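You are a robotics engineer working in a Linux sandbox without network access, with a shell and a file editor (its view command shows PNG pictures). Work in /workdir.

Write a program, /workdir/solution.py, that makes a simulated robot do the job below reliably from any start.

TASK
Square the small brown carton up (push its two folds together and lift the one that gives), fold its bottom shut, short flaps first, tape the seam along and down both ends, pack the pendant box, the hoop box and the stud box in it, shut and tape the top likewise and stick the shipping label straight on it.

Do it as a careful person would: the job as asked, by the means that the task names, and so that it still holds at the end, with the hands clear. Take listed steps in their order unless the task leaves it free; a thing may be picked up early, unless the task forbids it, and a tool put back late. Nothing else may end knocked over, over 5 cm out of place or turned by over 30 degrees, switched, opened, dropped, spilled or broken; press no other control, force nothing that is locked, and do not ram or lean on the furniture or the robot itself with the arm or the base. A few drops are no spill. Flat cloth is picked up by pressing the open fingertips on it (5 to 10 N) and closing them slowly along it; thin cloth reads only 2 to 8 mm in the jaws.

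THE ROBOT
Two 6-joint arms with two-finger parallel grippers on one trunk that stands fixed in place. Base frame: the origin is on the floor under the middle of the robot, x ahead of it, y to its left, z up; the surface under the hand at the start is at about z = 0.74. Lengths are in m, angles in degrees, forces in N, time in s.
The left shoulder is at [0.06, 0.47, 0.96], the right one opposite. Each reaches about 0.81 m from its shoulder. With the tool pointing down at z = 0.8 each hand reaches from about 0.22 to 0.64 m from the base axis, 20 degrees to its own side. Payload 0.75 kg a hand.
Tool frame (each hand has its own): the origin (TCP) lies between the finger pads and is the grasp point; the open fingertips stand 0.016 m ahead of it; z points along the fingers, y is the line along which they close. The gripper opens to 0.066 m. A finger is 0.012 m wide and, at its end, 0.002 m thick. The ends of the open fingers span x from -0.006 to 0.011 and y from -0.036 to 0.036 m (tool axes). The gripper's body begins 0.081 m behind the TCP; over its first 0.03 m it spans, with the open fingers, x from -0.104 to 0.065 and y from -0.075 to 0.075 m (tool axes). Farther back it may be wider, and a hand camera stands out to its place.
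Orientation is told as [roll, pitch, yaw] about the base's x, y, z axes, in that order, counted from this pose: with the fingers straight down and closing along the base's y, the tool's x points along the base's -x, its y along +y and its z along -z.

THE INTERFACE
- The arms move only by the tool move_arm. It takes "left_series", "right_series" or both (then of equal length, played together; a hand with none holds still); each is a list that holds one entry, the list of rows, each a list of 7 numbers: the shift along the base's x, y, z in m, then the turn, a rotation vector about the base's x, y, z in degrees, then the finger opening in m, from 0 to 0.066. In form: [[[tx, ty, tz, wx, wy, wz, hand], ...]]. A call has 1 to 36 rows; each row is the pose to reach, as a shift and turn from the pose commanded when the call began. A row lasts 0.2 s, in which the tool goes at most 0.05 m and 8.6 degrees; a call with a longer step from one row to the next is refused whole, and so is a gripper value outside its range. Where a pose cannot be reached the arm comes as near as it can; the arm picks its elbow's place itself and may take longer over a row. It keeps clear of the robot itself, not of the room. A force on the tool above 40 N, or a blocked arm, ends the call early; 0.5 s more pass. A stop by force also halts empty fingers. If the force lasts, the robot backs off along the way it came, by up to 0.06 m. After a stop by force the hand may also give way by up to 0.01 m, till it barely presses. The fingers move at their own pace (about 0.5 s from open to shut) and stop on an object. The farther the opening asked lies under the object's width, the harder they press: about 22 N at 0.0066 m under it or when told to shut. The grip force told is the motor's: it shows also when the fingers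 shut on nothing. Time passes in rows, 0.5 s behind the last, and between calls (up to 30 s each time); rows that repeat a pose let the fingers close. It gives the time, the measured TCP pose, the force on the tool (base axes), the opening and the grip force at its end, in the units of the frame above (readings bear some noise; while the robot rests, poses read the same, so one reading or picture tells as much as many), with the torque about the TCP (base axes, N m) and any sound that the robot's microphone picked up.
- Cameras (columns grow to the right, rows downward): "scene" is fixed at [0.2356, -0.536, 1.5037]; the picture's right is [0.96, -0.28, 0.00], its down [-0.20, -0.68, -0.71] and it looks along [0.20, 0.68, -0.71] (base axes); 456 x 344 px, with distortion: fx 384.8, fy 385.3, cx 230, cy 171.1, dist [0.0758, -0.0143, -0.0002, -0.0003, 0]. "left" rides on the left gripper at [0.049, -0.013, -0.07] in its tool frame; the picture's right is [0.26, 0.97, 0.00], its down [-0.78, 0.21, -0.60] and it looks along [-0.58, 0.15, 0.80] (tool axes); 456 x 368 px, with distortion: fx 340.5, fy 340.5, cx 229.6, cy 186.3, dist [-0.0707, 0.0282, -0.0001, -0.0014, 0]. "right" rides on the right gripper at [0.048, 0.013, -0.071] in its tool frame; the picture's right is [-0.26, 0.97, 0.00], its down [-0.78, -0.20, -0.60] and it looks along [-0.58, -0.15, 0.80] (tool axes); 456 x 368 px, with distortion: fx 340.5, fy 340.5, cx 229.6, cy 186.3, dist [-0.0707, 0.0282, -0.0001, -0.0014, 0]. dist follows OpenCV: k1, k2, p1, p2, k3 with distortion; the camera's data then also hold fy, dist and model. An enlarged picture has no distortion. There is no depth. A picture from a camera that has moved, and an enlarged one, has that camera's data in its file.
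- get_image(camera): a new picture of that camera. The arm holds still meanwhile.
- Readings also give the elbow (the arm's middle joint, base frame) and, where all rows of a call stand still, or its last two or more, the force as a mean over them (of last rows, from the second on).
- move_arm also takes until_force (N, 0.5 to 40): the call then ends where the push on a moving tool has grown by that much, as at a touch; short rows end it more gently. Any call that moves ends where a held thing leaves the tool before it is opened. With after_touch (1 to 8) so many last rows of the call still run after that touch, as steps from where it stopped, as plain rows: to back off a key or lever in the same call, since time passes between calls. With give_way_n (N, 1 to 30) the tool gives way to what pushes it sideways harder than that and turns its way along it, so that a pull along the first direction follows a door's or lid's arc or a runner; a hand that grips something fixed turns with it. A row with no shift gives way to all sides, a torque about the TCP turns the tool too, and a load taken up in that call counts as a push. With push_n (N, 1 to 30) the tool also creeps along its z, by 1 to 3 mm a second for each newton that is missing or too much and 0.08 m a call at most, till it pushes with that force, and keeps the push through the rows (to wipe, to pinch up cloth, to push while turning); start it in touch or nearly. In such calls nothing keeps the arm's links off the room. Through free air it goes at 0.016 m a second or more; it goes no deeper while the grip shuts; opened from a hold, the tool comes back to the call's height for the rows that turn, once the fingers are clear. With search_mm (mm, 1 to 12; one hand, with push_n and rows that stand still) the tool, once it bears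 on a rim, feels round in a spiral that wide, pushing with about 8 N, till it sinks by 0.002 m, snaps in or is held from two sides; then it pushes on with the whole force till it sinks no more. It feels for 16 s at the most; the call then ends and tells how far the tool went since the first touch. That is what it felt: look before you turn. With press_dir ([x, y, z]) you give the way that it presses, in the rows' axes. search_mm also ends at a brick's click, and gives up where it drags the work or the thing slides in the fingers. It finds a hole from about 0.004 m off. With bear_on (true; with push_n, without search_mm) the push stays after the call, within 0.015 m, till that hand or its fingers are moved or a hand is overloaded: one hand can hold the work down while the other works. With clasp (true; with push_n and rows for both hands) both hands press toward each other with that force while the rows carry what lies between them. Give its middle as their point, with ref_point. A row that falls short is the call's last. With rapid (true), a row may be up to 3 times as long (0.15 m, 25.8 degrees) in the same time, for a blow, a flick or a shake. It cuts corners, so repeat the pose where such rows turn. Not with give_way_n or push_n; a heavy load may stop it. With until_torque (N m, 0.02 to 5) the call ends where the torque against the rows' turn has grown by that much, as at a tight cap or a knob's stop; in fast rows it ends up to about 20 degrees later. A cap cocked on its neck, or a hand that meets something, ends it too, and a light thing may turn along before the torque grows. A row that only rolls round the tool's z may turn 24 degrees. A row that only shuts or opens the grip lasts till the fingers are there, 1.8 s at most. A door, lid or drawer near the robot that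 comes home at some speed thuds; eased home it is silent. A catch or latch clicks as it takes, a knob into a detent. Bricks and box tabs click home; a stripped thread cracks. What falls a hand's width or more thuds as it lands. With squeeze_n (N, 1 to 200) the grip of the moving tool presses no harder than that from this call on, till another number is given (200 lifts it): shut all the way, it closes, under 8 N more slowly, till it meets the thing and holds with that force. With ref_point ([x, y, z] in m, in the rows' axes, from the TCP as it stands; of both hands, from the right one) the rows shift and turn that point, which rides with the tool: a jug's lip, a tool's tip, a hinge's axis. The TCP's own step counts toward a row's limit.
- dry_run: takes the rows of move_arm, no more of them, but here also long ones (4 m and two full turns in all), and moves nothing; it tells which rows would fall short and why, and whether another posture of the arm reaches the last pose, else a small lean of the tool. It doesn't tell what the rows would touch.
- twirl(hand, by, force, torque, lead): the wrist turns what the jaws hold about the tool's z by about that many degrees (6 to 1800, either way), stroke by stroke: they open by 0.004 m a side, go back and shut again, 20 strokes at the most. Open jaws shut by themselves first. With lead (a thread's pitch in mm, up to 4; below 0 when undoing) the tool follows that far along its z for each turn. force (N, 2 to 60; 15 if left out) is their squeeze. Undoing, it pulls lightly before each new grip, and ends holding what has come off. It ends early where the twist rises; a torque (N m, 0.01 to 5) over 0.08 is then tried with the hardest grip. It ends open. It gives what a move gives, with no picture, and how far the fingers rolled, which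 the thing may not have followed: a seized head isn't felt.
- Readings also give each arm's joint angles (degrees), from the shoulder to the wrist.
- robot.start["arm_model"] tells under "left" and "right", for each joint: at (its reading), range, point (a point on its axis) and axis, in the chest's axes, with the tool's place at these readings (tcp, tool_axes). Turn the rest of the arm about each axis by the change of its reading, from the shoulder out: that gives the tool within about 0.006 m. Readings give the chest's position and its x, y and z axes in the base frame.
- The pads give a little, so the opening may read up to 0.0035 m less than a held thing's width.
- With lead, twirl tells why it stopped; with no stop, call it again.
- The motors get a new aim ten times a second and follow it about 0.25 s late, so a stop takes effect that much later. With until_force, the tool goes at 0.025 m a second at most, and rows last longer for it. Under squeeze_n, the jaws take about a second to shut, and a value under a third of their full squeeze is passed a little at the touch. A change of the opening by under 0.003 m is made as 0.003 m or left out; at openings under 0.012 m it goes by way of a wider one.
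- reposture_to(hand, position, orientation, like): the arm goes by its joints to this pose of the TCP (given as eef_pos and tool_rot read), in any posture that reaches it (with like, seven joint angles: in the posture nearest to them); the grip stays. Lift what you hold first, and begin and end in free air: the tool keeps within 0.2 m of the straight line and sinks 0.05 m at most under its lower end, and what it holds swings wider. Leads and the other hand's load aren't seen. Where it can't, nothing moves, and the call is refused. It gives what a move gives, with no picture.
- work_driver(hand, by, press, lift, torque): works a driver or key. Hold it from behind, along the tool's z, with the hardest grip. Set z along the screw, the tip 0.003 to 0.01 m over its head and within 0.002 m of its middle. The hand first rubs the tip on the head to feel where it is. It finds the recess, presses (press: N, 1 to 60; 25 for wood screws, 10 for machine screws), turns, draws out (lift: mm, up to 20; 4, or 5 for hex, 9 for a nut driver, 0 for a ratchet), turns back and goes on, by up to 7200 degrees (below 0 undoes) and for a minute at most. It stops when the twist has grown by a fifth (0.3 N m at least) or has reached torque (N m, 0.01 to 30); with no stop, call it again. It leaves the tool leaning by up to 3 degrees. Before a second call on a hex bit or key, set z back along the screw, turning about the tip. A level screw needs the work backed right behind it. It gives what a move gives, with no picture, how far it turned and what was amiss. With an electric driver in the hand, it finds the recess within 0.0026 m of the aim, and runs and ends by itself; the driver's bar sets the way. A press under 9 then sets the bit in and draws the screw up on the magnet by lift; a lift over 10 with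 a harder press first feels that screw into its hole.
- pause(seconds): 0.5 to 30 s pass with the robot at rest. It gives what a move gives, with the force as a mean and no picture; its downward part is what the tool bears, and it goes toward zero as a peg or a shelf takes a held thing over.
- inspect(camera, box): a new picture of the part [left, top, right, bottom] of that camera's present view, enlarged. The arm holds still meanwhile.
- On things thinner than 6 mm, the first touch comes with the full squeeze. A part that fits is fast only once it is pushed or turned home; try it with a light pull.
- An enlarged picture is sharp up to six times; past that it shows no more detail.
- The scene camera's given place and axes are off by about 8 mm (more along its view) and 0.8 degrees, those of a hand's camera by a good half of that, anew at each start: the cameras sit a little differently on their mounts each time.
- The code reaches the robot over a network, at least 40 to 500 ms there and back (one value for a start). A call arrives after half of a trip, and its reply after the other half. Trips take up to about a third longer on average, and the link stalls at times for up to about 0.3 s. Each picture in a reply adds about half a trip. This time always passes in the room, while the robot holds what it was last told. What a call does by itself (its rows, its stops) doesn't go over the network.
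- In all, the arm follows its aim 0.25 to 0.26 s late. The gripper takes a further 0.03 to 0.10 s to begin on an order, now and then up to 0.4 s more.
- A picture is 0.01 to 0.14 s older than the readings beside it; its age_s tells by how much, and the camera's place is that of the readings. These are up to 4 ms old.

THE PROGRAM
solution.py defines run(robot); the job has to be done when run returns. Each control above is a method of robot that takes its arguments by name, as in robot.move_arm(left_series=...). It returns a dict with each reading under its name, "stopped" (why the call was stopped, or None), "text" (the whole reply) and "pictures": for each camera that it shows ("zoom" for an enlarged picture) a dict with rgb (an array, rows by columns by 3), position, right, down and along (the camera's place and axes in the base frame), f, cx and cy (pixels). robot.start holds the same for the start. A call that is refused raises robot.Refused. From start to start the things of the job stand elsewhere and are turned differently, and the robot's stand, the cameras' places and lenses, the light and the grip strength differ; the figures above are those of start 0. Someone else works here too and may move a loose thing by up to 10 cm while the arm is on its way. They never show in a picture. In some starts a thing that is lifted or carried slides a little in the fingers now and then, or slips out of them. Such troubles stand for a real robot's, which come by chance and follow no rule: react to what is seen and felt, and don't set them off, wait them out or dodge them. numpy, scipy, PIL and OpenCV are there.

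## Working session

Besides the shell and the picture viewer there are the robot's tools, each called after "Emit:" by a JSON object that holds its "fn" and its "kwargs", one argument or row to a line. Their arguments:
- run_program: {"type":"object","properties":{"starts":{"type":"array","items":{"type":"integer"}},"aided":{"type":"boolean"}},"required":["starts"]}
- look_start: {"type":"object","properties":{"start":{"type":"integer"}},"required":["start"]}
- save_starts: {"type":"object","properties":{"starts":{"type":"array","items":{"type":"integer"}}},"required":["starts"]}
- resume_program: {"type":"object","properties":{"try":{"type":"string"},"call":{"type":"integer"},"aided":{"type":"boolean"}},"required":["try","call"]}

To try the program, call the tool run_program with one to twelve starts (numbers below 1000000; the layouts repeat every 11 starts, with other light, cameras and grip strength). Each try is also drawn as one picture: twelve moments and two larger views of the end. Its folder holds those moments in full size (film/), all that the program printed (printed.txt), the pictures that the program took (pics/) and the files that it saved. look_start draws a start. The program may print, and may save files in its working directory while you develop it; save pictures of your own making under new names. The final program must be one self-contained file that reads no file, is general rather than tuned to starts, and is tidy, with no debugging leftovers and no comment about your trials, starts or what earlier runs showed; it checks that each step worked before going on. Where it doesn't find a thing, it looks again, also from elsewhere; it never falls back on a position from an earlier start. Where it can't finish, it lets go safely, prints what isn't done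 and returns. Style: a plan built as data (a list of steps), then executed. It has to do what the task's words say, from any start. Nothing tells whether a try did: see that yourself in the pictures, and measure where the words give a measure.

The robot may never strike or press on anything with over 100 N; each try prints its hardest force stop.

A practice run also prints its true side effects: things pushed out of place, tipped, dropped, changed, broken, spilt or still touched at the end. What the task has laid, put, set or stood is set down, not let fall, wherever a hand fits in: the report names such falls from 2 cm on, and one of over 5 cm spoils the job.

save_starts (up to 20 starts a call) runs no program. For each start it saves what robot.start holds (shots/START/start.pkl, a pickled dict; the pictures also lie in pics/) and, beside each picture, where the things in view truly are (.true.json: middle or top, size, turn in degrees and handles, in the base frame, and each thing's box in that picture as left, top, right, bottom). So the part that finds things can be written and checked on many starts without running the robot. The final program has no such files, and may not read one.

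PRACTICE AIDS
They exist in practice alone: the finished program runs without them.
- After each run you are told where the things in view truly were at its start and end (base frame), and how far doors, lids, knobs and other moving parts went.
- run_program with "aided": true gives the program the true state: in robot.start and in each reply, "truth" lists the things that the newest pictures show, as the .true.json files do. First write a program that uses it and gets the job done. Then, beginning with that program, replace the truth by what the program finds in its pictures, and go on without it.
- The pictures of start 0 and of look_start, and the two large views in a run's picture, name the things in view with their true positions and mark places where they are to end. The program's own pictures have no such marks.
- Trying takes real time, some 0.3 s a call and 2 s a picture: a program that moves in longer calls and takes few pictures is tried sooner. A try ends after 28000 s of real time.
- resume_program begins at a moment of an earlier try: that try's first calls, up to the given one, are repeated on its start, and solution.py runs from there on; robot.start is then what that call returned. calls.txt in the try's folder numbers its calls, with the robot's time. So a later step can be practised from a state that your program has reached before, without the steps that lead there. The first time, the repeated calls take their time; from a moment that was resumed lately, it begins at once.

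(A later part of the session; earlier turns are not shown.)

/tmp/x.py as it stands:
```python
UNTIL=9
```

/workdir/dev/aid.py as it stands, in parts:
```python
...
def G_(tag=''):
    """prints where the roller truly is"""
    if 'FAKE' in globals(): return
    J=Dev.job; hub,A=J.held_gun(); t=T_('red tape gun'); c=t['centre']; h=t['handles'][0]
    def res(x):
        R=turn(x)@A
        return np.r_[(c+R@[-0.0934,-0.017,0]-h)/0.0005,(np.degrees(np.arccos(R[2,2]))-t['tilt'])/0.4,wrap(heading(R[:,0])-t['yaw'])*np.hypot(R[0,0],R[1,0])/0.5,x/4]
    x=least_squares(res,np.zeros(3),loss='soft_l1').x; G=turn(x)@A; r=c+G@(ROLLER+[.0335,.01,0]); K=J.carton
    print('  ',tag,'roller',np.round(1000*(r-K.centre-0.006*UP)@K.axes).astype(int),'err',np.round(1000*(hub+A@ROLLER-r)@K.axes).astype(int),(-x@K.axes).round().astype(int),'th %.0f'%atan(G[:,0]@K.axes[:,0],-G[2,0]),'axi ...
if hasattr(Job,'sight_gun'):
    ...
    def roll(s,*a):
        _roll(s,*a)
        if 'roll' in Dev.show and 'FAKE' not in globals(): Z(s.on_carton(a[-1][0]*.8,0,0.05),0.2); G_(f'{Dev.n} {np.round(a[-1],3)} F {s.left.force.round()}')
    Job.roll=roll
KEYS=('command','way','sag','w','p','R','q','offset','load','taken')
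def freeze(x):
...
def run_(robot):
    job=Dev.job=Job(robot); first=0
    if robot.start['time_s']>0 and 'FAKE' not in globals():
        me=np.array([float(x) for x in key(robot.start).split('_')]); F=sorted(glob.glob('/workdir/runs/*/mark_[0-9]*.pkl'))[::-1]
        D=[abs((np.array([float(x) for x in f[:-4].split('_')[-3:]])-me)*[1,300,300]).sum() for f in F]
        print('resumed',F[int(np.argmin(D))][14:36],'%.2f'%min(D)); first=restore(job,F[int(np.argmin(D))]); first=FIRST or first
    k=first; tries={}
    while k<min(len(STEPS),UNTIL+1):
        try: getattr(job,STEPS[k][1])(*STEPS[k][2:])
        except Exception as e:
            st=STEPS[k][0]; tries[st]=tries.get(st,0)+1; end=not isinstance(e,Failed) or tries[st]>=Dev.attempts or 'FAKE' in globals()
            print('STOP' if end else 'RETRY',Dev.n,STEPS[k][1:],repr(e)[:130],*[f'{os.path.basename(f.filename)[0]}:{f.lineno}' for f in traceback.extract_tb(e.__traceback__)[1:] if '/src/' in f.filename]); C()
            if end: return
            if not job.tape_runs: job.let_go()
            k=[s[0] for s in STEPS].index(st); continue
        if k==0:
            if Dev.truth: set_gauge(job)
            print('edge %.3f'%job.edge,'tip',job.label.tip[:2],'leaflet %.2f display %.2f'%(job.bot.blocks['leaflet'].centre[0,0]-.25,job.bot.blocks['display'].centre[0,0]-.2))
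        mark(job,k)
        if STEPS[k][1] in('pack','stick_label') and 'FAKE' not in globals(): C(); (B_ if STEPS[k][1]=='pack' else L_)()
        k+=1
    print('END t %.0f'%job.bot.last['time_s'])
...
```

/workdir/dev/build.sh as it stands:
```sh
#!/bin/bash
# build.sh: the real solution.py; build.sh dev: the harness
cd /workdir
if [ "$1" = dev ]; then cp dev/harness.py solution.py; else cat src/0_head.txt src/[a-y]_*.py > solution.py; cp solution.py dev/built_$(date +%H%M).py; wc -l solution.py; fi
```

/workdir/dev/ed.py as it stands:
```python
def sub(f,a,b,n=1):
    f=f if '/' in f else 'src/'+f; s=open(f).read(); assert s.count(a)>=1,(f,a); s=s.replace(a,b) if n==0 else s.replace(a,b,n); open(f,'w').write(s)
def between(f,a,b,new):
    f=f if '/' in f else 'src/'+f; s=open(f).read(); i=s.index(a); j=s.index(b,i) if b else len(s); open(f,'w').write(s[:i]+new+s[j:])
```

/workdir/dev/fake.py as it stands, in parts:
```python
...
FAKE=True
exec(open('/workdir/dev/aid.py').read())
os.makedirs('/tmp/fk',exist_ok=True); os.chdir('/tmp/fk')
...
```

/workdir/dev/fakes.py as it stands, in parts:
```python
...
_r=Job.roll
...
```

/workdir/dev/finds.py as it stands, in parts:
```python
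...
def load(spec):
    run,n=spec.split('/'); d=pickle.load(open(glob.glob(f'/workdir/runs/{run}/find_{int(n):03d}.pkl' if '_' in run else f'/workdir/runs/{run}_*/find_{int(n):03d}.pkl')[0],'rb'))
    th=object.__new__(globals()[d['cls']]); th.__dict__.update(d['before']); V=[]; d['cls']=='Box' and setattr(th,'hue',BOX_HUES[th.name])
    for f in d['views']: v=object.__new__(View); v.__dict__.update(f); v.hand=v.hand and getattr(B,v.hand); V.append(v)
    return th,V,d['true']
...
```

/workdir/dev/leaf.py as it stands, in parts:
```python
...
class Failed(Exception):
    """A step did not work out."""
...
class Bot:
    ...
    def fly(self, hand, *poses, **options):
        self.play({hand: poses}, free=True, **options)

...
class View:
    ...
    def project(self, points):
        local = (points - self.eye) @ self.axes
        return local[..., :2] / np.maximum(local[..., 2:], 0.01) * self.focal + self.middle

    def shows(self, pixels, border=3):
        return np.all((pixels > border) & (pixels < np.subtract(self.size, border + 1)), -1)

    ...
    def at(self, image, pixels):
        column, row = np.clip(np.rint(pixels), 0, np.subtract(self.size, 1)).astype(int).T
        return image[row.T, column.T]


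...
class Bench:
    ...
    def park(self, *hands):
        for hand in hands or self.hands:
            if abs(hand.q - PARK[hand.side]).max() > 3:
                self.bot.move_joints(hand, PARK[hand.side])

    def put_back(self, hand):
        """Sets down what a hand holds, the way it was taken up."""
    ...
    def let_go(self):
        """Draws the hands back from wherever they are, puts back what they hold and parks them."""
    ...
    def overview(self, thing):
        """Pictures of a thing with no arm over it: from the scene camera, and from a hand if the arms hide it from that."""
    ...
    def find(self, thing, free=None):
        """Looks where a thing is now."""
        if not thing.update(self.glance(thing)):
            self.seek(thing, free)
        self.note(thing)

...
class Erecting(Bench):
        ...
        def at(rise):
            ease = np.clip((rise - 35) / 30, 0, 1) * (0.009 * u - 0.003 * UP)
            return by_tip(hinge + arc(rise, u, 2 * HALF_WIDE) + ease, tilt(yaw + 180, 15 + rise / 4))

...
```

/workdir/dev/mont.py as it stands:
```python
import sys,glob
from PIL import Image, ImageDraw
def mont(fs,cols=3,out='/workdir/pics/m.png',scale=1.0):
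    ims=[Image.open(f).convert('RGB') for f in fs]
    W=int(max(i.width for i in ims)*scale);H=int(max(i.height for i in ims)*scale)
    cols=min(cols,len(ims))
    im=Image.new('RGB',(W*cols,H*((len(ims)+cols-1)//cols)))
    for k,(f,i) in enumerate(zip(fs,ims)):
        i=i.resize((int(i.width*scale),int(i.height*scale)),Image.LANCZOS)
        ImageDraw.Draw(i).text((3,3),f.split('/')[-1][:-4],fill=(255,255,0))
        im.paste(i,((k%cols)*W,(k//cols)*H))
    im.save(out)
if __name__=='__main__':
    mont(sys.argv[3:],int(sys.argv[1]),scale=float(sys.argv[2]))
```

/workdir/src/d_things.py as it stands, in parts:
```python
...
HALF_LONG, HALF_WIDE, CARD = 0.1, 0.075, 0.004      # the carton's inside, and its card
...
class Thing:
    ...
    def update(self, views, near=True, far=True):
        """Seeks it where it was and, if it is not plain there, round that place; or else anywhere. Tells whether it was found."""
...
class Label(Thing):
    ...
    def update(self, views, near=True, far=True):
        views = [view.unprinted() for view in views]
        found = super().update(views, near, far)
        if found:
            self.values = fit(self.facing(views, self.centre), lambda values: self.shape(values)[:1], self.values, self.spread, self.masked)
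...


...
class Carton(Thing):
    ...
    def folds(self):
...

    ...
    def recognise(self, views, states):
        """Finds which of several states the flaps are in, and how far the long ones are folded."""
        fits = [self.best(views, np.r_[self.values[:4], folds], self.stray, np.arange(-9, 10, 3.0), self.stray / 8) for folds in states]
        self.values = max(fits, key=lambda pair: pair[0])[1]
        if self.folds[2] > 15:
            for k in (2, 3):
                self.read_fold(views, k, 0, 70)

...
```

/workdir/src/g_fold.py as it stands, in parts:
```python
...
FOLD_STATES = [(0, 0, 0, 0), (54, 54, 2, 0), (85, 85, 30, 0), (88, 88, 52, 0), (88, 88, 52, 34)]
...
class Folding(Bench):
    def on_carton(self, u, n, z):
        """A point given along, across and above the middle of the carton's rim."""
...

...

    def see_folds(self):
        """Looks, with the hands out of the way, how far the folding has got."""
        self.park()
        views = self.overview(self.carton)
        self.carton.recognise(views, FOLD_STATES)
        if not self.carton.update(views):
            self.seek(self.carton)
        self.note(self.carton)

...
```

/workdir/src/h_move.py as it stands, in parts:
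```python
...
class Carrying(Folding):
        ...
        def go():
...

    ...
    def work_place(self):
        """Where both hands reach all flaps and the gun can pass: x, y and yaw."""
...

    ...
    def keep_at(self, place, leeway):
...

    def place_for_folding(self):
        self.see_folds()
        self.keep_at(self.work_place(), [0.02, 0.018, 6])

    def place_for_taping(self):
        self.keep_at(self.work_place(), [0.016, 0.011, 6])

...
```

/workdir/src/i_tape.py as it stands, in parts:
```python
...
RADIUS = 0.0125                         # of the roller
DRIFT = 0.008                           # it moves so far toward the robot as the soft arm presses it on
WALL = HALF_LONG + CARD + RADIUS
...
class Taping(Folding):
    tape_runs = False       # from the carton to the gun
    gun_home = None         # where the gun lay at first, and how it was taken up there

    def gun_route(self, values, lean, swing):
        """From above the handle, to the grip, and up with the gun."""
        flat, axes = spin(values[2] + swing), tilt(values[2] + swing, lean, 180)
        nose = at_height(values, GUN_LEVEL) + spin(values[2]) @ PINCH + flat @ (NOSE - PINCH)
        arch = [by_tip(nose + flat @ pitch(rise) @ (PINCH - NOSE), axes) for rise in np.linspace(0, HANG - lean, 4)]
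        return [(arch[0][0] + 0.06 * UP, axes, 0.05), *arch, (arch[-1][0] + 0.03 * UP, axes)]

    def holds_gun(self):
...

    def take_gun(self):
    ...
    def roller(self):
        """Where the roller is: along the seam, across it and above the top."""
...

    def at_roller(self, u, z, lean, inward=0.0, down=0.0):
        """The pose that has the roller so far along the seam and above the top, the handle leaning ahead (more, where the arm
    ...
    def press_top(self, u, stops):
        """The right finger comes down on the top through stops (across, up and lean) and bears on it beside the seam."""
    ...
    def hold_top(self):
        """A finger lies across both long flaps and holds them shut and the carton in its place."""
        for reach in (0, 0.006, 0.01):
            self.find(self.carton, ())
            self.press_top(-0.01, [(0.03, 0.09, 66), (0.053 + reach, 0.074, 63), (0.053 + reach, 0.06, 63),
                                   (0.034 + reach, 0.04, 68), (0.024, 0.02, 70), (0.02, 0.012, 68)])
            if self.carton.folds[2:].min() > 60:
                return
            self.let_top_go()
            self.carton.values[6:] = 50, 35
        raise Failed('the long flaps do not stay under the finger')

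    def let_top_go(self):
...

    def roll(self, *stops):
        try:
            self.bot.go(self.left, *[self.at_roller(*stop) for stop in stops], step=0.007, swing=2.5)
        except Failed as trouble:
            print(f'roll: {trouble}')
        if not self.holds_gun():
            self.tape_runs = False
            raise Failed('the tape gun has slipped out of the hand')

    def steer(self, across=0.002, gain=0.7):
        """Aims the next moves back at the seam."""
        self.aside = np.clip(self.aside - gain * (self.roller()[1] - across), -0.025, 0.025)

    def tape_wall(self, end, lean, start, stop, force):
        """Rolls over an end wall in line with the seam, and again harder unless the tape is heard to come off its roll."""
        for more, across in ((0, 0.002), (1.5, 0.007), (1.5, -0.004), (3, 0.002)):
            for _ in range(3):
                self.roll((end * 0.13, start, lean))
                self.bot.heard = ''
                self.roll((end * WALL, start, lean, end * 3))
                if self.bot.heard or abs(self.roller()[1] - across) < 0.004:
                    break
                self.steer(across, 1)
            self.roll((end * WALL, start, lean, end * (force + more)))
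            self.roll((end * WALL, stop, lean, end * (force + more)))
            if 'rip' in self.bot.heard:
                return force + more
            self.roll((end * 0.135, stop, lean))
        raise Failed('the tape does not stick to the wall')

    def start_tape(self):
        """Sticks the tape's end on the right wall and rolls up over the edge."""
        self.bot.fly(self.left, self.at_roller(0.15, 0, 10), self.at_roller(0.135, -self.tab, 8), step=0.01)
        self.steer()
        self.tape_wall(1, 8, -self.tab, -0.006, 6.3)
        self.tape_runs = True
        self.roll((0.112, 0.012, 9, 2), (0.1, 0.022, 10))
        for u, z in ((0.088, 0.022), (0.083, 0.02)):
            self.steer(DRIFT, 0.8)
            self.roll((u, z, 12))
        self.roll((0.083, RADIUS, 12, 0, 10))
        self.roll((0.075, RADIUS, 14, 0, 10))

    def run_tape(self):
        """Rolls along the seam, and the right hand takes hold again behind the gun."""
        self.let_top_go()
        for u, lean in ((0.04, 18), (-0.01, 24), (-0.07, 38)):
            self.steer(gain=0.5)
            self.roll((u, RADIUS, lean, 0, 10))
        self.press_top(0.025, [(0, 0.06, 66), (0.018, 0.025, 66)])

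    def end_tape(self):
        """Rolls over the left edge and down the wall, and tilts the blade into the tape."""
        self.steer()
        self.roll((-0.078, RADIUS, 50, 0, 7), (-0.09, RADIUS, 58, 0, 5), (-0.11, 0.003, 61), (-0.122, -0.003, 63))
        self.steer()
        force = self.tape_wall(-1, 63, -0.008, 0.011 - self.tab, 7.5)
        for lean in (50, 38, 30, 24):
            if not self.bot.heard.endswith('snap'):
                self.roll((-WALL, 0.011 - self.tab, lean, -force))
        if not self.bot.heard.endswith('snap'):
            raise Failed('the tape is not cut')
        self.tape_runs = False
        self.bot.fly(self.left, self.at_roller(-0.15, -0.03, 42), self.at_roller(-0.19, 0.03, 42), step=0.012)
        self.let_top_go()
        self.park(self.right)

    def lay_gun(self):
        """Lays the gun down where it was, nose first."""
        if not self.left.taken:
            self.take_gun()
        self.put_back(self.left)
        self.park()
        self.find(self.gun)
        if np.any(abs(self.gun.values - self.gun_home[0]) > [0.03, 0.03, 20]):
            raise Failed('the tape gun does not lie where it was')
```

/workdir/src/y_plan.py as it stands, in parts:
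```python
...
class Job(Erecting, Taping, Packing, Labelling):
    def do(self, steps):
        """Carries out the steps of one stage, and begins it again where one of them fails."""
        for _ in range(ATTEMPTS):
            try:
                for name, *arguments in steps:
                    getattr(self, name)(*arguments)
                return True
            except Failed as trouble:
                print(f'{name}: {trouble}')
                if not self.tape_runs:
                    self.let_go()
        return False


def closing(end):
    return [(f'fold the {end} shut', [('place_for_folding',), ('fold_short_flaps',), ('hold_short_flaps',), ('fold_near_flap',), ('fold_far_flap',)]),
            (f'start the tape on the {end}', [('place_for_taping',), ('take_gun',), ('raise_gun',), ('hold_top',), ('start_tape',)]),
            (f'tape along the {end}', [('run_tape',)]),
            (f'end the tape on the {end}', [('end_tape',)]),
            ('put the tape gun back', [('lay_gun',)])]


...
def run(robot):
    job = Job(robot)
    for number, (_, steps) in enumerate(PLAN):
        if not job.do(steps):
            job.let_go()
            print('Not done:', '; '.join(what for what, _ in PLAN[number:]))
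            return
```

```bash
cd /workdir
python3 - <<'E'
exec(open('/workdir/dev/ed.py').read())
f='src/i_tape.py'
sub(f,"""    tape_runs = False       # from the carton to the gun
    gun_home = None         # where""","""    gun_home = None     # where""")
between(f,"    def roll(self, *stops):","    def steer(",'''    def roll(self, *stops):
        """Takes the roller through stops. Gives what is heard: the tape rips as it comes off its roll and snaps as it parts."""
        self.bot.heard = ''
        try:
            self.bot.go(self.left, *[self.at_roller(*stop) for stop in stops], step=0.007, swing=2.5)
        except Failed as trouble:
            print(f'roll: {trouble}')
        if not self.holds_gun():
            raise Failed('the tape gun has slipped out of the hand')
        return self.bot.heard

''')
between(f,"    def tape_wall(","    def start_tape(",'''    def tape_wall(self, end, lean, start, stop, force):
        """Rolls over an end wall in line with the seam, and again harder unless the tape is heard to come off its roll."""
        for more, across in ((0, 0.002), (1.5, 0.007), (1.5, -0.004), (3, 0.002)):
            for _ in range(3):
                self.roll((end * 0.13, start, lean))
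                if self.roll((end * WALL, start, lean, end * 3)) or abs(self.roller()[1] - across) < 0.004:
                    break
                self.steer(across, 1)
            if 'rip' in ''.join([self.roll((end * WALL, z, lean, end * (force + more))) for z in (start, stop)]):
                return force + more
            self.roll((end * 0.135, stop, lean))
        raise Failed('the tape does not stick to the wall')

''')
sub(f,"""        self.tape_runs = True
""","")
sub(f,"""        self.roll((0.083, RADIUS, 12, 0, 10))
        self.roll((0.075, RADIUS, 14, 0, 10))
""","""        self.roll((0.083, RADIUS, 12, 0, ROLL_FORCE))
        self.roll((0.075, RADIUS, 14, 0, ROLL_FORCE))
""")
sub(f,"DRIFT = 0.008 ","ROLL_FORCE = 12                         # with which it is pressed on the seam\nDRIFT = 0.008 ")
s=open(f).read(); s=s[:s.index("    def run_tape(self):")]+'''    def run_tape(self):
        """Rolls along the seam, again harder where no tape comes off, and the right hand takes hold again behind the gun."""
        self.let_top_go()
        force, behind = ROLL_FORCE, (0.08, RADIUS, 14)
        for stop in ((0.04, RADIUS, 18), (-0.01, RADIUS, 24), (-0.07, RADIUS, 38)):
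            self.steer(gain=0.5)
            if not self.roll((*stop, 0, force)) and force == ROLL_FORCE:
                force += 3
                self.roll(behind, (*behind, 0, force), (*stop, 0, force))
            behind = stop
        self.press_top(0.025, [(0, 0.06, 66), (0.018, 0.025, 66)])

    def cut_tape(self, z, force):
        """Tilts the blade into the tape, and again lower on the wall unless it snaps."""
        for lower in (0, 0.01, 0.02):
            if lower:
                self.roll((-WALL, z, 63, -force), (-WALL, z - lower, 63, -force))
            if any(self.roll((-WALL, z - lower, lean, -force)).endswith('snap') for lean in (50, 38, 30, 24)):
                return
        raise Failed('the tape is not cut')

    def end_tape(self):
        """Rolls over the left edge and down the wall, and cuts the tape there."""
        self.steer()
        self.roll((-0.078, RADIUS, 50, 0, 8), (-0.09, RADIUS, 58, 0, 6), (-0.11, 0.003, 61), (-0.122, -0.003, 63))
        self.steer()
        self.cut_tape(0.011 - self.tab, self.tape_wall(-1, 63, -0.008, 0.011 - self.tab, 7.5))
        self.bot.fly(self.left, self.at_roller(-0.15, -0.03, 42), self.at_roller(-0.19, 0.03, 42), step=0.012)
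        self.let_top_go()
        self.park(self.right)

    def lay_gun(self):
        """Lays the gun down where it was, nose first."""
        self.put_back(self.left)
        self.park()

    def check_tape(self):
        """Looks whether the seam is covered from edge to edge: the tape has more colour than the card beside it."""
        views = self.overview(self.carton)
        self.carton.update(views, far=False)
        points = np.array([[self.on_carton(u, n, 1.5 * CARD) for u in np.linspace(-0.096, 0.096, 25)] for n in (-0.05, -0.01, 0.01, 0.05)])
        taped = bare = 0
        for view in views:
            pixels = view.project(points)
            shown = (view.shows(pixels) & ~view.at(view.arms, pixels)).all(0)
            gain = [-0.5, 0.5, 0.5, -0.5] @ view.at(view.tones, pixels)[..., 1:].sum(-1)
            taped, bare = taped | shown & (gain > 0.2), bare | shown & (abs(gain) < 0.12)
        if np.any(bare & ~taped):
            raise Failed('a part of the seam is bare')

    def restore_gun(self):
        """Sees that the gun lies where it was, and lays it down anew if not."""
        self.find(self.gun)
        if np.any(abs(self.gun.values - self.gun_home[0]) > [0.03, 0.03, 20]):
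            self.take_gun()
            self.lay_gun()
            raise Failed('the tape gun did not lie where it was')
'''
open(f,'w').write(s)
f='src/y_plan.py'
sub(f,"""                if not self.tape_runs:
                    self.let_go()
""","""                self.let_go()
""")
between(f,"            (f'start the tape on","\n\n\nATTEMPTS","""            (f'tape the {end}', [('place_for_taping',), ('take_gun',), ('raise_gun',), ('hold_top',), ('start_tape',), ('run_tape',),
                                 ('end_tape',), ('lay_gun',), ('check_tape',)]),
            ('put the tape gun back', [('restore_gun',)])]""")
sub(f,"""            job.let_go()
            print('Not""","""            print('Not""")
f='src/h_move.py'
sub(f,"""        self.keep_at(self.work_place(), [0.016""","""        self.see_folds([FOLD_STATES[-1], (90, 90, 90, 90)])
        self.keep_at(self.work_place(), [0.016""")
sub(f,"        self.see_folds()\n","        self.see_folds(FOLD_STATES)\n")
f='src/g_fold.py'
sub(f,"def see_folds(self):","def see_folds(self, states):")
sub(f,"self.carton.recognise(views, FOLD_STATES)","self.carton.recognise(views, states)")
sub(f,"        self.see_folds()\n","        self.see_folds(FOLD_STATES)\n")
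sub('src/d_things.py',"if self.folds[2] > 15:","if 15 < self.folds[2] < 75:")
sub('dev/aid.py',"            if not job.tape_runs: job.let_go()","            job.let_go()")
sub('dev/aid.py',"        _roll(s,*a)\n","        heard=_roll(s,*a)\n")
sub('dev/aid.py',"""F {s.left.force.round()}')
""","""F {s.left.force.round()}')
        return heard
""")
E
cat dev/ed.py; cat dev/fake.py; grep -n 'see_folds\|tape_runs' src/*.py dev/fake.py; sed -n '/^class Thing/,/^class Box/p' src/d_things.py
```

```text
def sub(f,a,b,n=1):
    f=f if '/' in f else 'src/'+f; s=open(f).read(); assert s.count(a)>=1,(f,a); s=s.replace(a,b) if n==0 else s.replace(a,b,n); open(f,'w').write(s)
def between(f,a,b,new):
    f=f if '/' in f else 'src/'+f; s=open(f).read(); i=s.index(a); j=s.index(b,i) if b else len(s); open(f,'w').write(s[:i]+new+s[j:])
"""runs the plan against an ideal robot and a world that does as expected, to catch slips and reach errors: fake.py starts... [-u until]"""
import sys,pickle,os,json,glob,copy
FAKE=True
exec(open('/workdir/dev/aid.py').read())
os.makedirs('/tmp/fk',exist_ok=True); os.chdir('/tmp/fk')
EDGES=[.245,.2,.29,.23,.2,.18,.265,.2,.2,.225,.165]
GUNS={0:(.48,.52),1:(.40,.50),2:(.46,.48),3:(.52,.53),4:(.40,.60),5:(.35,.49),6:(.44,.5),7:(.42,.5),8:(.41,.58),9:(.42,.57),10:(.35,.5)}
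class Fake:
    class Refused(Exception): pass
    def __init__(s,k):
        s.start=pickle.load(open(f'/workdir/shots/{k}/start.pkl','rb')); s.B=Bot(s); s.S=dict(s.start); s.rows=0; s.calls=0; s.pics=0; s.T={}; s.k=k; s.low={}
        for f in sorted(glob.glob(f'/workdir/shots/{k}/pics/*.true.json')+glob.glob(f'/workdir/dev/truth{k}.json')):
            for t in json.load(open(f))['things']: s.T[t['name'].replace('small brown ','')]=t
        s.q={h.side:h.q_read for h in s.B.hands}; s.w={'left':.066,'right':.066}
        s.cmd={h.side:h.fk(s.q[h.side]) for h in s.B.hands}; s.start=s.reply()
    def reply(s,**k):
        r=dict(s.S,stopped=None,text='',**k)
        for h in s.B.hands:
            p,A=h.fk(s.q[h.side]); r[h.side+'_eef_pos']=list(p); r[h.side+'_tool_rot']=list(Rotation.from_matrix(A@DOWN).as_euler('xyz',True))
            r[h.side+'_joint angles']=list(np.insert(s.q[h.side],2,0)); r[h.side+'_gripper_width']=s.w[h.side]
        return r
    def check(s):
        J=Dev.job; f=[x for x in traceback.extract_stack() if '/src/' in x.filename and '/a_' not in x.filename]; where=f'{f[-1].name}:{f[-1].lineno}' if f else ''
        O=[h.balls(s.q[h.side]) for h in J.hands]
        for h,(o,r) in zip(J.hands,O):
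            for n,b in J.bot.blocks.items():
                if n in('things','back','carton'): continue
                d=(b.distance(o[0])-r)[4:].min()
                if d<0.004: k=(where,h.side[0],n); s.low[k]=min(s.low.get(k,1),d)
        D=norm(O[0][0][0][:,None]-O[1][0][0])-O[0][1][:,None]-O[1][1]; D[-6:]-=.025; D[:,-6:]-=.025; d=D.min()
        if d<0.005: k=(where,'arms %d-%d'%np.unravel_index(D.argmin(),D.shape)); s.low[k]=min(s.low.get(k,1),d)
    def move_arm(s,**a):
        s.calls+=1; H=[h for h in s.B.hands if h.side+'_series' in a]; n=len(a[H[0].side+'_series'][0]); assert n<=36; c0=dict(s.cmd)
        for i in range(n):
            for h in H:
                r=a[h.side+'_series'][0][i]; p0,A0=c0[h.side]; pose=p0+r[:3],turn(r[3:6])@A0; qs=h.postures(*pose)
                if qs:
                    q=min(qs,key=lambda q:abs(q-s.q[h.side]).max())
                    if abs(q-s.q[h.side]).max()>30: print('   ! jump',h.side,s.q[h.side].round(),q.round())
                    s.q[h.side]=q
                else: print('   ! no ik',h.side,pose[0])
                s.cmd[h.side]=pose; s.w[h.side]=max(r[6],0.022*(len(h.load)>0))
            s.check()
        s.rows+=n; return s.reply()
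    def reposture_to(s,hand,position,orientation,like):
        s.calls+=1; h=s.B.hands[hand=='right']
        for q in np.linspace(s.q[hand],np.delete(like,2),5)[1:]: s.q[hand]=q; s.check()
        s.cmd[hand]=h.fk(s.q[hand]); return s.reply()
    def pause(s,seconds): return s.reply()
    def get_image(s,camera): s.pics+=1; return {'text':'','pictures':{camera:s.S['pictures'][camera]}}
    def inspect(s,camera,box): r=s.get_image(camera); r['pictures']={'zoom':r['pictures'][camera]}; return r
def update(th,views,near=True,far=True):
    th.quality=1; T=F.T
    if near: return True
    if isinstance(th,Box): th.values=np.r_[T[th.name]['centre'][:2],T[th.name]['yaw']]
    if isinstance(th,Label): t=T['shipping label']; th.values=np.r_[t['centre'][:2],t['yaw']+90]
    if isinstance(th,Gun): t=T.get('red tape gun') or dict(centre=(*GUNS[F.k],0),yaw=10); th.values=np.r_[(t['centre']+spin(t['yaw'])@[.0335,.01,0])[:2],t['yaw']]
    if isinstance(th,Blank): t=T['carton inside']; th.values=np.r_[(t['top']+0.04*toward(t['yaw']+90))[:2],t['yaw'],2]
    return True
Thing.update=update; Eyes.calibrate=lambda s,v:None; likeness=lambda *a:0; table_edge=lambda w:EDGES[F.k]; bare_up_to=lambda w,n,*a:{0.5:0.59 if F.k==10 else .62,0.4:max(.44,EDGES[F.k]+.24)}[n]
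Bot.touch=lambda s,h,d,x:s.shift(h,0.012*d) or True; Job.feel=lambda s,h,d,z:s.bot.shift(h,0.03*d); Job.holds_box=lambda s,h:True
exec(open('/workdir/dev/fakes.py').read())
def mark(job,k):
    if F.low: print('  ',STEPS[k][1],{' '.join(a):round(1000*v) for a,v in F.low.items()})
    F.low={}
exec(open('/workdir/dev/x.py').read())
for k in sys.argv[1:]:
    t=time.time(); print('--',k,end=' '); F=Fake(int(k)); run(F); print('   calls',F.calls,'rows',F.rows,'pics',F.pics,'%.0fs'%(time.time()-t))
src/g_fold.py:37:    def see_folds(self, states):
src/g_fold.py:145:        self.see_folds(FOLD_STATES)
src/h_move.py:104:        self.see_folds(FOLD_STATES)
src/h_move.py:108:        self.see_folds([FOLD_STATES[-1], (90, 90, 90, 90)])
class Thing:
    """Something to be found in pictures. Its values begin with x, y and yaw."""
    level, hue, patch = TABLE, None, None   # the height, hue and half size of a plain part round its origin
    radius, stray, masked, enough, sure = 0.09, 0.024, True, 0.4, 0.6
    spread, turns = [0.01, 0.01, 5], np.arange(0, 180, 6.0)

    def __init__(self, name):
        self.name, self.values = name, np.zeros(len(self.spread))

    @property
    def centre(self):
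        return at_height(self.values, self.level)

    @property
    def axes(self):
        return spin(self.values[2])

    def facing(self, views, point):
        """The views that show a point best."""
        views = [view for view in views if view.shows(view.project(point), 15)]
        return sorted(views, key=lambda view: norm(view.project(point) - np.divide(view.size, 2)))[:6]

    def score(self, views, values):
        score = agreement(views, self.shape(values), self.masked)
        if self.hue is not None:
            spots = np.array(list(itertools.product(*np.outer(self.patch, np.linspace(-1, 1, 7)), [0])))
            points = at_height(values, self.level) + spots @ spin(values[2]).T
            score *= min(1, 3.5 * likeness(views, points, self.hue, self.masked).mean())
        return score

    def best(self, views, values, reach, turns, step, count=2):
        views = self.facing(views, at_height(values, self.level))
        fits = [fit(views, self.shape, guess, self.spread, self.masked)
                for guess in sweep(views, self.shape, values, reach, turns, step, self.masked, count if views else 0)]
        return max([(self.score(views, found), found) for found in fits], key=lambda pair: pair[0], default=(0, values))

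    def anywhere(self, views, within=2.0):
        alike = likeness(views, GRID + self.level * UP, self.hue) * (norm(GRID - at_height(self.values, 0)) < within)
        return [self.best(views, place, 0.024, self.turns, 0.004) for place in peaks(alike, 4)]

    def around(self, views):
        return self.anywhere(views, 0.17)

    def update(self, views, near=True, far=True):
        """Seeks it where it was and, if it is not plain there, round that place; or else anywhere. Tells whether it was found."""
        if near:
            results = [self.best(views, self.values, self.stray, np.arange(-9, 10, 3.0), self.stray / 8)]
            if views and far and results[0][0] < self.sure:
                results += [(score - 0.08, values) for score, values in self.around(views)]
        else:
            results = self.anywhere(views)
        self.quality, values = max(results, key=lambda pair: pair[0], default=(0, None))
        if self.quality >= self.enough:
            self.values = values
        return self.quality >= self.enough


class Box(Thing):
```

```bash
cd /workdir; cat dev/fakes.py; python3 - <<'E'
exec(open('/workdir/dev/ed.py').read())
sub('src/h_move.py',"""        self.see_folds([FOLD_STATES[-1], (90, 90, 90, 90)])
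""","""        if self.carton.folds[2:].min() > 60:
            self.see_folds([FOLD_STATES[-1], (90, 90, 90, 90)])
""")
sub('src/i_tape.py',"np.linspace(-0.096, 0.096, 25)","np.linspace(-0.094, 0.094, 25)")
E
cat > dev/t_tape.py <<'E'
exec(open('/workdir/dev/finds.py').read().split("if __name__")[0])
J=object.__new__(Job)
for f in sorted(glob.glob('/workdir/runs/1[01]*/log.txt')):
    run=f.split('/')[3]; L=open(f).read()
    for m in re.finditer(r"'lay_gun',\) done.*\n(?:.*\n)*?  f(\d+) carton",L):
        try: th,V,tv=load(f'{run}/{m[1]}')
        except Exception as e: continue
        J.carton=th; J.overview=lambda t:V[:1]
        try: J.check_tape(); r='ok'
        except Failed as e: r='BARE'
        print(run[2:],'LT'[1-th.legs],r,end='; ')
E
python3 dev/t_tape.py
```

```text
Carton.read_fold=lambda *a:None
Job.holds_gun=lambda s:True
def rec(s,v,states):
    if s.folds[2]>80: s.values=np.r_[s.values[:4]+[0,float(os.environ.get('DY',0)),0,0],88,88,52,34]
Carton.recognise=rec; Job.overview=lambda s,t:[]
_r=Job.roll
def r_(s,*a): _r(s,*a); s.bot.heard+='rip snap'; s.aside=0
Job.roll=r_
Job.label_skew=lambda s,l:0
_an=Job.at_near_flap
def an(s,fold,force=0,*a):
    if force and fold==0 and 'lean' in Dev.show: print('   lean',s.lean)
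    return _an(s,fold,force,*a)
Job.at_near_flap=an
8_start56 L ok; 8_start56 T ok; 8_start57 L BARE; 8_start57 T ok; 8_start59 L ok; 8_start63 L BARE; 8_start63 T ok; 9_start66 L ok; 9_start66 T ok; 9_start69 L BARE; 9_start69 T ok; 9_start71 L ok; 9_start71 T ok; 9_start72 L ok; 9_start72 T ok; 9_start75 L ok; 9_start76 L ok; 9_start76 T ok; 1_start1002 L ok; 1_start1002 T ok; 1_start1003 L ok; 1_start1003 T ok; 
```

```bash
cd /workdir; nproc; python3 - <<'E'
exec(open('/workdir/dev/ed.py').read())
sub('dev/fakes.py',"_r(s,*a); s.bot.heard+='rip snap'; s.aside=0","_r(s,*a); s.aside=0; return 'rip snap'")
sub('dev/fakes.py',"Job.label_skew=","Job.check_tape=lambda s:None\nJob.label_skew=")
E
for k in 10 2 3 5; do python3 dev/fake.py $k > /tmp/f$k.txt 2>&1 & done; wait; cat /tmp/f{10,2,3,5}.txt | cut -c1-220; cat dev/x.py; echo "Dev.show=('roll','why'); UNTIL=21" > dev/x.py; dev/build.sh dev
```

```text
2
-- 10 edge 0.165 tip [0.52  0.001] leaflet 0.59 display 0.44
   fold_near_flap {'fold_near_flap:119 arms 4-0': 5}
   hold_top {'press_top:115 arms 14-18': 5, 'press_top:118 arms 14-18': 3}
   start_tape {'roll:145 arms 14-7': 2, 'roll:145 arms 17-7': -11, 'roll:145 arms 15-7': -23}
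   run_tape {'let_top_go:138 arms 15-7': -10, 'let_top_go:138 arms 14-7': -6}
   turn_over {'go:40 l tape gun': 0, 'both:35 l tape gun': 3}
   place_for_packing {'both:35 l tape gun': 1}
   fold_near_flap {'fold_near_flap:119 arms 9-0': 4, 'fold_near_flap:119 arms 4-0': 3}
   start_tape {'roll:145 arms 17-7': -8, 'roll:145 arms 15-7': -11}
   run_tape {'let_top_go:138 arms 15-7': -2, 'let_top_go:138 r stand': 2}
   end_tape {'let_top_go:138 r stand': -4}
   place_for_label {'both:35 l tape gun': 2, 'both:35 l table': 2}
END t 0
   calls 643 rows 1823 pics 117 99s
-- 2 edge 0.290 tip [ 0.578 -0.075] leaflet 0.62 display 0.53
   stand_up {'both:35 l tape gun': 3}
   fold_near_flap {'fold_near_flap:119 arms 9-0': 4, 'fold_near_flap:119 arms 4-0': 5}
   start_tape {'roll:145 arms 14-7': 2, 'roll:145 arms 17-7': -10, 'roll:145 arms 15-7': -24}
   run_tape {'let_top_go:138 arms 15-7': -11, 'let_top_go:138 arms 14-7': -7}
   turn_over {'go:40 l tape gun': 3, 'both:35 l tape gun': -10}
   place_for_folding {'both:35 l tape gun': 2}
   fold_near_flap {'fold_near_flap:119 r stand': 0, 'fold_near_flap:119 arms 9-0': 5, 'fold_near_flap:119 arms 4-0': -1}
   start_tape {'roll:145 arms 17-7': -12, 'roll:145 arms 15-7': -15}
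   run_tape {'let_top_go:138 arms 15-7': -6}
   end_tape {'let_top_go:138 r stand': 2}
END t 0
   calls 614 rows 1774 pics 111 115s
-- 3 edge 0.230 tip [ 0.565 -0.042] leaflet 0.62 display 0.47
   fold_near_flap {'fold_near_flap:119 arms 4-0': 5}
   start_tape {'roll:145 arms 14-7': 2, 'roll:145 arms 17-7': -11, 'roll:145 arms 15-7': -23}
   run_tape {'let_top_go:138 arms 15-7': -10, 'let_top_go:138 arms 14-7': -6}
   fold_near_flap {'fold_near_flap:119 arms 9-0': 4, 'fold_near_flap:119 arms 4-0': 3}
   start_tape {'roll:145 arms 17-7': -8, 'roll:145 arms 15-7': -11}
   run_tape {'let_top_go:138 arms 15-7': -2, 'let_top_go:138 r stand': 2}
   end_tape {'let_top_go:138 r stand': -4}
END t 0
   calls 626 rows 1787 pics 110 85s
-- 5 edge 0.180 tip [ 0.47  -0.053] leaflet 0.62 display 0.44
   fold_near_flap {'fold_near_flap:119 arms 4-0': 5}
   start_tape {'roll:145 arms 14-7': 2, 'roll:145 arms 17-7': -11, 'roll:145 arms 15-7': -23}
   run_tape {'let_top_go:138 arms 15-7': -10, 'let_top_go:138 arms 14-7': -6}
   turn_over {'go:40 l tape gun': 0, 'both:35 l tape gun': -8}
   place_for_packing {'both:35 l tape gun': 2}
   place_for_folding {'both:35 l tape gun': 2}
   fold_near_flap {'fold_near_flap:119 arms 9-0': 4, 'fold_near_flap:119 arms 4-0': 3}
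   start_tape {'roll:145 arms 17-7': -8, 'roll:145 arms 15-7': -11}
   run_tape {'let_top_go:138 arms 15-7': -2, 'let_top_go:138 r stand': 2}
   end_tape {'let_top_go:138 r stand': -4}
END t 0
   calls 623 rows 1777 pics 115 90s
Dev.show=('roll','why')
```

Emit:
{"fn": "resume_program", "kwargs": {
  "try": "109_start69",
  "call": 428,
  "aided": true
}}

```text
start 69: the program ran to its end; ended at 666 s after 51 calls; force stops 0; side effects: none; picture: runs/116_start69/film.png
truly, at the start (base frame, m): pendant box middle [0.304, -0.074, 0.757], turned 21.0 degrees; small brown carton inside top [0.486, 0.291, 0.819], turned -127.0 degrees; hoop box middle [0.433, -0.074, 0.757], turned -76.0 degrees; stud box middle [0.525, -0.069, 0.757], turned 97.0 degrees; shipping label middle [0.609, -0.041, 0.815], turned -96.0 degrees; small brown carton back bottom flap middle [0.36, 0.198, 0.751], turned to 0.0 degrees (shut 90.0, open 0.0); small brown carton front bottom flap middle [0.45, 0.317, 0.742], turned to -0.0 degrees (shut 90.0, open 0.0); small brown carton left bottom flap middle [0.468, 0.335, 0.748], turned to 0.0 degrees (shut 90.0, open 0.0); small brown carton back wall middle [0.427, 0.147, 0.751], turned to 178.0 degrees (shut 90.0, open 0.0); small brown carton left wall middle [0.532, 0.287, 0.748], turned to 2.0 degrees (shut 90.0, open 0.0); small brown carton right wall middle [0.412, 0.127, 0.744], turned to 2.0 degrees (shut 90.0, open 0.0); small brown carton back top flap middle [0.494, 0.097, 0.751], turned to 0.0 degrees (shut 90.0, open 0.0); small brown carton left top flap middle [0.596, 0.239, 0.748], turned to 0.0 degrees (shut 90.0, open 0.0); red tape gun middle [0.454, 0.504, 0.769], turned 10.0 degrees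; small brown carton front top flap middle [0.584, 0.217, 0.742], turned to -0.0 degrees (shut 90.0, open 0.0); small brown carton right top flap middle [0.476, 0.079, 0.744], turned to -0.0 degrees (shut 90.0, open 0.0)
truly, at the end (base frame, m): pendant box middle [0.318, -0.6, 0.757], turned 90.0 degrees; small brown carton inside top [0.405, 0.118, 0.901], turned -101.0 degrees; stud box middle [0.321, -0.381, 0.757], turned 90.0 degrees; shipping label middle [0.609, -0.041, 0.815], turned -96.0 degrees; red tape gun middle [0.457, 0.505, 0.769], turned 16.0 degrees; small brown carton front bottom flap middle [0.368, 0.126, 0.907], turned to 90.1 degrees (shut 90.0, open 0.0); small brown carton back bottom flap middle [0.443, 0.11, 0.907], turned to 90.3 degrees (shut 90.0, open 0.0)
truly, parts that move: small brown carton back bottom flap turns from 90 (shut) to 0 (open) degrees: 0 at the start, -0.3 to 90.3 on the way, 90.3 at the end; small brown carton front bottom flap turns from 90 (shut) to 0 (open) degrees: -0 at the start, -0 to 90.3 on the way, 90.1 at the end; small brown carton left bottom flap turns from 90 (shut) to 0 (open) degrees: 0 at the start, 0 to 94.1 on the way, 90 at the end; small brown carton back wall turns from 90 (shut) to 0 (open) degrees: 178 at the start, 45 to 178 on the way, 90.4 at the end; small brown carton left wall turns from 90 (shut) to 0 (open) degrees: 2 at the start, 2 to 135 on the way, 89.6 at the end; small brown carton right wall turns from 90 (shut) to 0 (open) degrees: 2 at the start, 2 to 135 on the way, 89.6 at the end; small brown carton back top flap turns from 90 (shut) to 0 (open) degrees: 0 at the start, -0.6 to 3.2 on the way, 0.9 at the end; small brown carton left top flap turns from 90 (shut)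 to 0 (open) degrees: 0 at the start, 0 to 0 on the way, 0 at the end
END t 666
```

```bash
cd /workdir; cat runs/116_start69/log.txt | sed 's/  */ /g;s/\[ /[/g;s/axis u,z//' | cut -c1-130; python3 dev/mont.py 2 1 $(ls runs/116_start69/pics/*zoom.png | tail -2)
```

```text
resumed 109_start69/mark_16_59 0.06
 # 431 heard: rip
 432 [0.04 0.012 18. 0. 12. ] F [6. -9. 3.] roller [29 0 12] err [0 -1 -5] [0 0 -1] th 14  [1 1]
 # 433 heard: rip, rip
 434 [-0.01 0.012 24. 0. 12. ] F [6. -7. 4.] roller [-26 1 12] err [2 -1 -6] [0 0 -1] th 18  [0 1]
 # 435 heard: rip, rip
 436 [-0.07 0.012 38. 0. 12. ] F [6. -5. 5.] roller [-89 3 12] err [2 -1 -6] [1 0 -1] th 27  [-1 0]
 f37 carton sr q0.59 [0.401 0.118] [-101, 89, 90, 90, 92, 89] err [-1, -2, 1, 0, 0, 0, 2, -1] 1s
 fold 2: 90 true 90
 fold 3: 90 true 90
== 17 ('run_tape',) done: call 445 t 619 rss 152
 447 [-0.122 -0.003 63. ] F [-6. -2. -3.] roller [-136 5 -8] err [7 3 -3] [2 0 1] th 60  [0 2]
 449 [-0.13 -0.008 63. ] F [-1. -2. -2.] roller [-143 3 -12] err [6 3 -3] [2 0 0] th 61  [0 2]
 451 [-0.116 -0.008 63. -3. ] F [1. 0. 1.] roller [-118 -2 -8] err [7 2 -2] [2 0 0] th 64  [-2 2]
 # 452 heard: rip
 453 [-0.116 -0.008 63. -7.5 ] F [2. 4. -1.] roller [-118 -5 -19] err [15 -1 10] [2 -5 -1] th 63  [-1 3]
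 # 454 heard: rip
 455 [-0.116 -0.041 63. -7.5 ] F [1. 6. 1.] roller [-117 -4 -50] err [15 0 10] [2 -5 -1] th 64  [-1 3]
 457 [-0.116 -0.041 50. -7.5 ] F [0. 5. -9.] roller [-118 -3 -42] err [17 -1 9] [2 -6 -2] th 53  [0 3]
 # 458 heard: snap
 459 [-0.116 -0.041 38. -7.5 ] F [2. 5. -10.] roller [-117 -4 -37] err [19 -1 7] [2 -6 -2] th 42  [1 3]
== 18 ('end_tape',) done: call 464 t 645 rss 118
== 19 ('lay_gun',) done: call 474 t 662 rss 118
 f38 carton s q0.53 [0.403 0.118] [-101, 89, 90, 89, 90, 90] err [0, -1, 0, 0, 0, 0, 0, -1] 0s
== 20 ('check_tape',) done: call 476 t 664 rss 123
 f39 tape g sl q0.61 [0.486 0.525] [16] err [0, 1, 0] 1s
== 21 ('restore_gun',) done: call 479 t 666 rss 138
END t 666
```

View /workdir/pics/m.png

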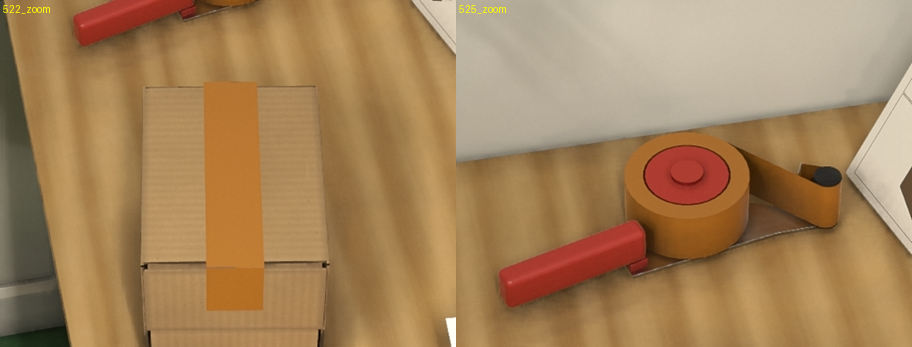

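Emit:
{"fn": "resume_program", "kwargs": {
  "try": "109_start69",
  "call": 475,
  "aided": true
}}

```text
start 69: the program ran to its end; ended at 803 s after 111 calls; force stops 0; side effects: none; picture: runs/117_start69/film.png
truly, at the start (base frame, m): pendant box middle [0.304, -0.074, 0.757], turned 21.0 degrees; small brown carton inside top [0.486, 0.291, 0.819], turned -127.0 degrees; hoop box middle [0.433, -0.074, 0.757], turned -76.0 degrees; stud box middle [0.525, -0.069, 0.757], turned 97.0 degrees; shipping label middle [0.609, -0.041, 0.815], turned -96.0 degrees; small brown carton back bottom flap middle [0.36, 0.198, 0.751], turned to 0.0 degrees (shut 90.0, open 0.0); small brown carton front bottom flap middle [0.45, 0.317, 0.742], turned to -0.0 degrees (shut 90.0, open 0.0); small brown carton left bottom flap middle [0.468, 0.335, 0.748], turned to 0.0 degrees (shut 90.0, open 0.0); small brown carton back wall middle [0.427, 0.147, 0.751], turned to 178.0 degrees (shut 90.0, open 0.0); small brown carton left wall middle [0.532, 0.287, 0.748], turned to 2.0 degrees (shut 90.0, open 0.0); small brown carton right wall middle [0.412, 0.127, 0.744], turned to 2.0 degrees (shut 90.0, open 0.0); small brown carton back top flap middle [0.494, 0.097, 0.751], turned to 0.0 degrees (shut 90.0, open 0.0); small brown carton left top flap middle [0.596, 0.239, 0.748], turned to 0.0 degrees (shut 90.0, open 0.0); red tape gun middle [0.454, 0.504, 0.769], turned 10.0 degrees; small brown carton front top flap middle [0.584, 0.217, 0.742], turned to -0.0 degrees (shut 90.0, open 0.0); small brown carton right top flap middle [0.476, 0.079, 0.744], turned to -0.0 degrees (shut 90.0, open 0.0)
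truly, at the end (base frame, m): small brown carton middle [0.327, 0.128, 0.861], turned -99.0 degrees; pendant box middle [0.318, -0.6, 0.757], turned 90.0 degrees; small brown carton inside top [0.403, 0.115, 0.901], turned -99.0 degrees; stud box middle [0.321, -0.381, 0.757], turned 90.0 degrees; shipping label middle [0.609, -0.041, 0.815], turned -96.0 degrees; red tape gun middle [0.466, 0.506, 0.769], turned 16.0 degrees; small brown carton front bottom flap middle [0.365, 0.121, 0.907], turned to 90.0 degrees (shut 90.0, open 0.0); small brown carton back bottom flap middle [0.441, 0.108, 0.907], turned to 90.3 degrees (shut 90.0, open 0.0)
truly, parts that move: small brown carton back bottom flap turns from 90 (shut) to 0 (open) degrees: 0 at the start, 0 to 90.3 on the way, 90.3 at the end; small brown carton front bottom flap turns from 90 (shut) to 0 (open) degrees: -0 at the start, -0 to 90 on the way, 90 at the end; small brown carton left bottom flap turns from 90 (shut) to 0 (open) degrees: 0 at the start, 0 to 90 on the way, 90 at the end; small brown carton back wall turns from 90 (shut) to 0 (open) degrees: 178 at the start, 90.4 to 178 on the way, 90.4 at the end; small brown carton left wall turns from 90 (shut) to 0 (open) degrees: 2 at the start, 2 to 89.6 on the way, 89.6 at the end; small brown carton right wall turns from 90 (shut) to 0 (open) degrees: 2 at the start, 2 to 89.6 on the way, 89.6 at the end; small brown carton back top flap turns from 90 (shut) to 0 (open) degrees: 0 at the start, -0.2 to 0.7 on the way, 0.4 at the end; small brown carton left top flap turns from 90 (shut) to 0 (open) degrees: 0 at the start, 0 to 0 on the way, 0 at the end
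RETRY 477 ('check_tape',) Failed('a part of the seam is bare') i:229
END t 803
```

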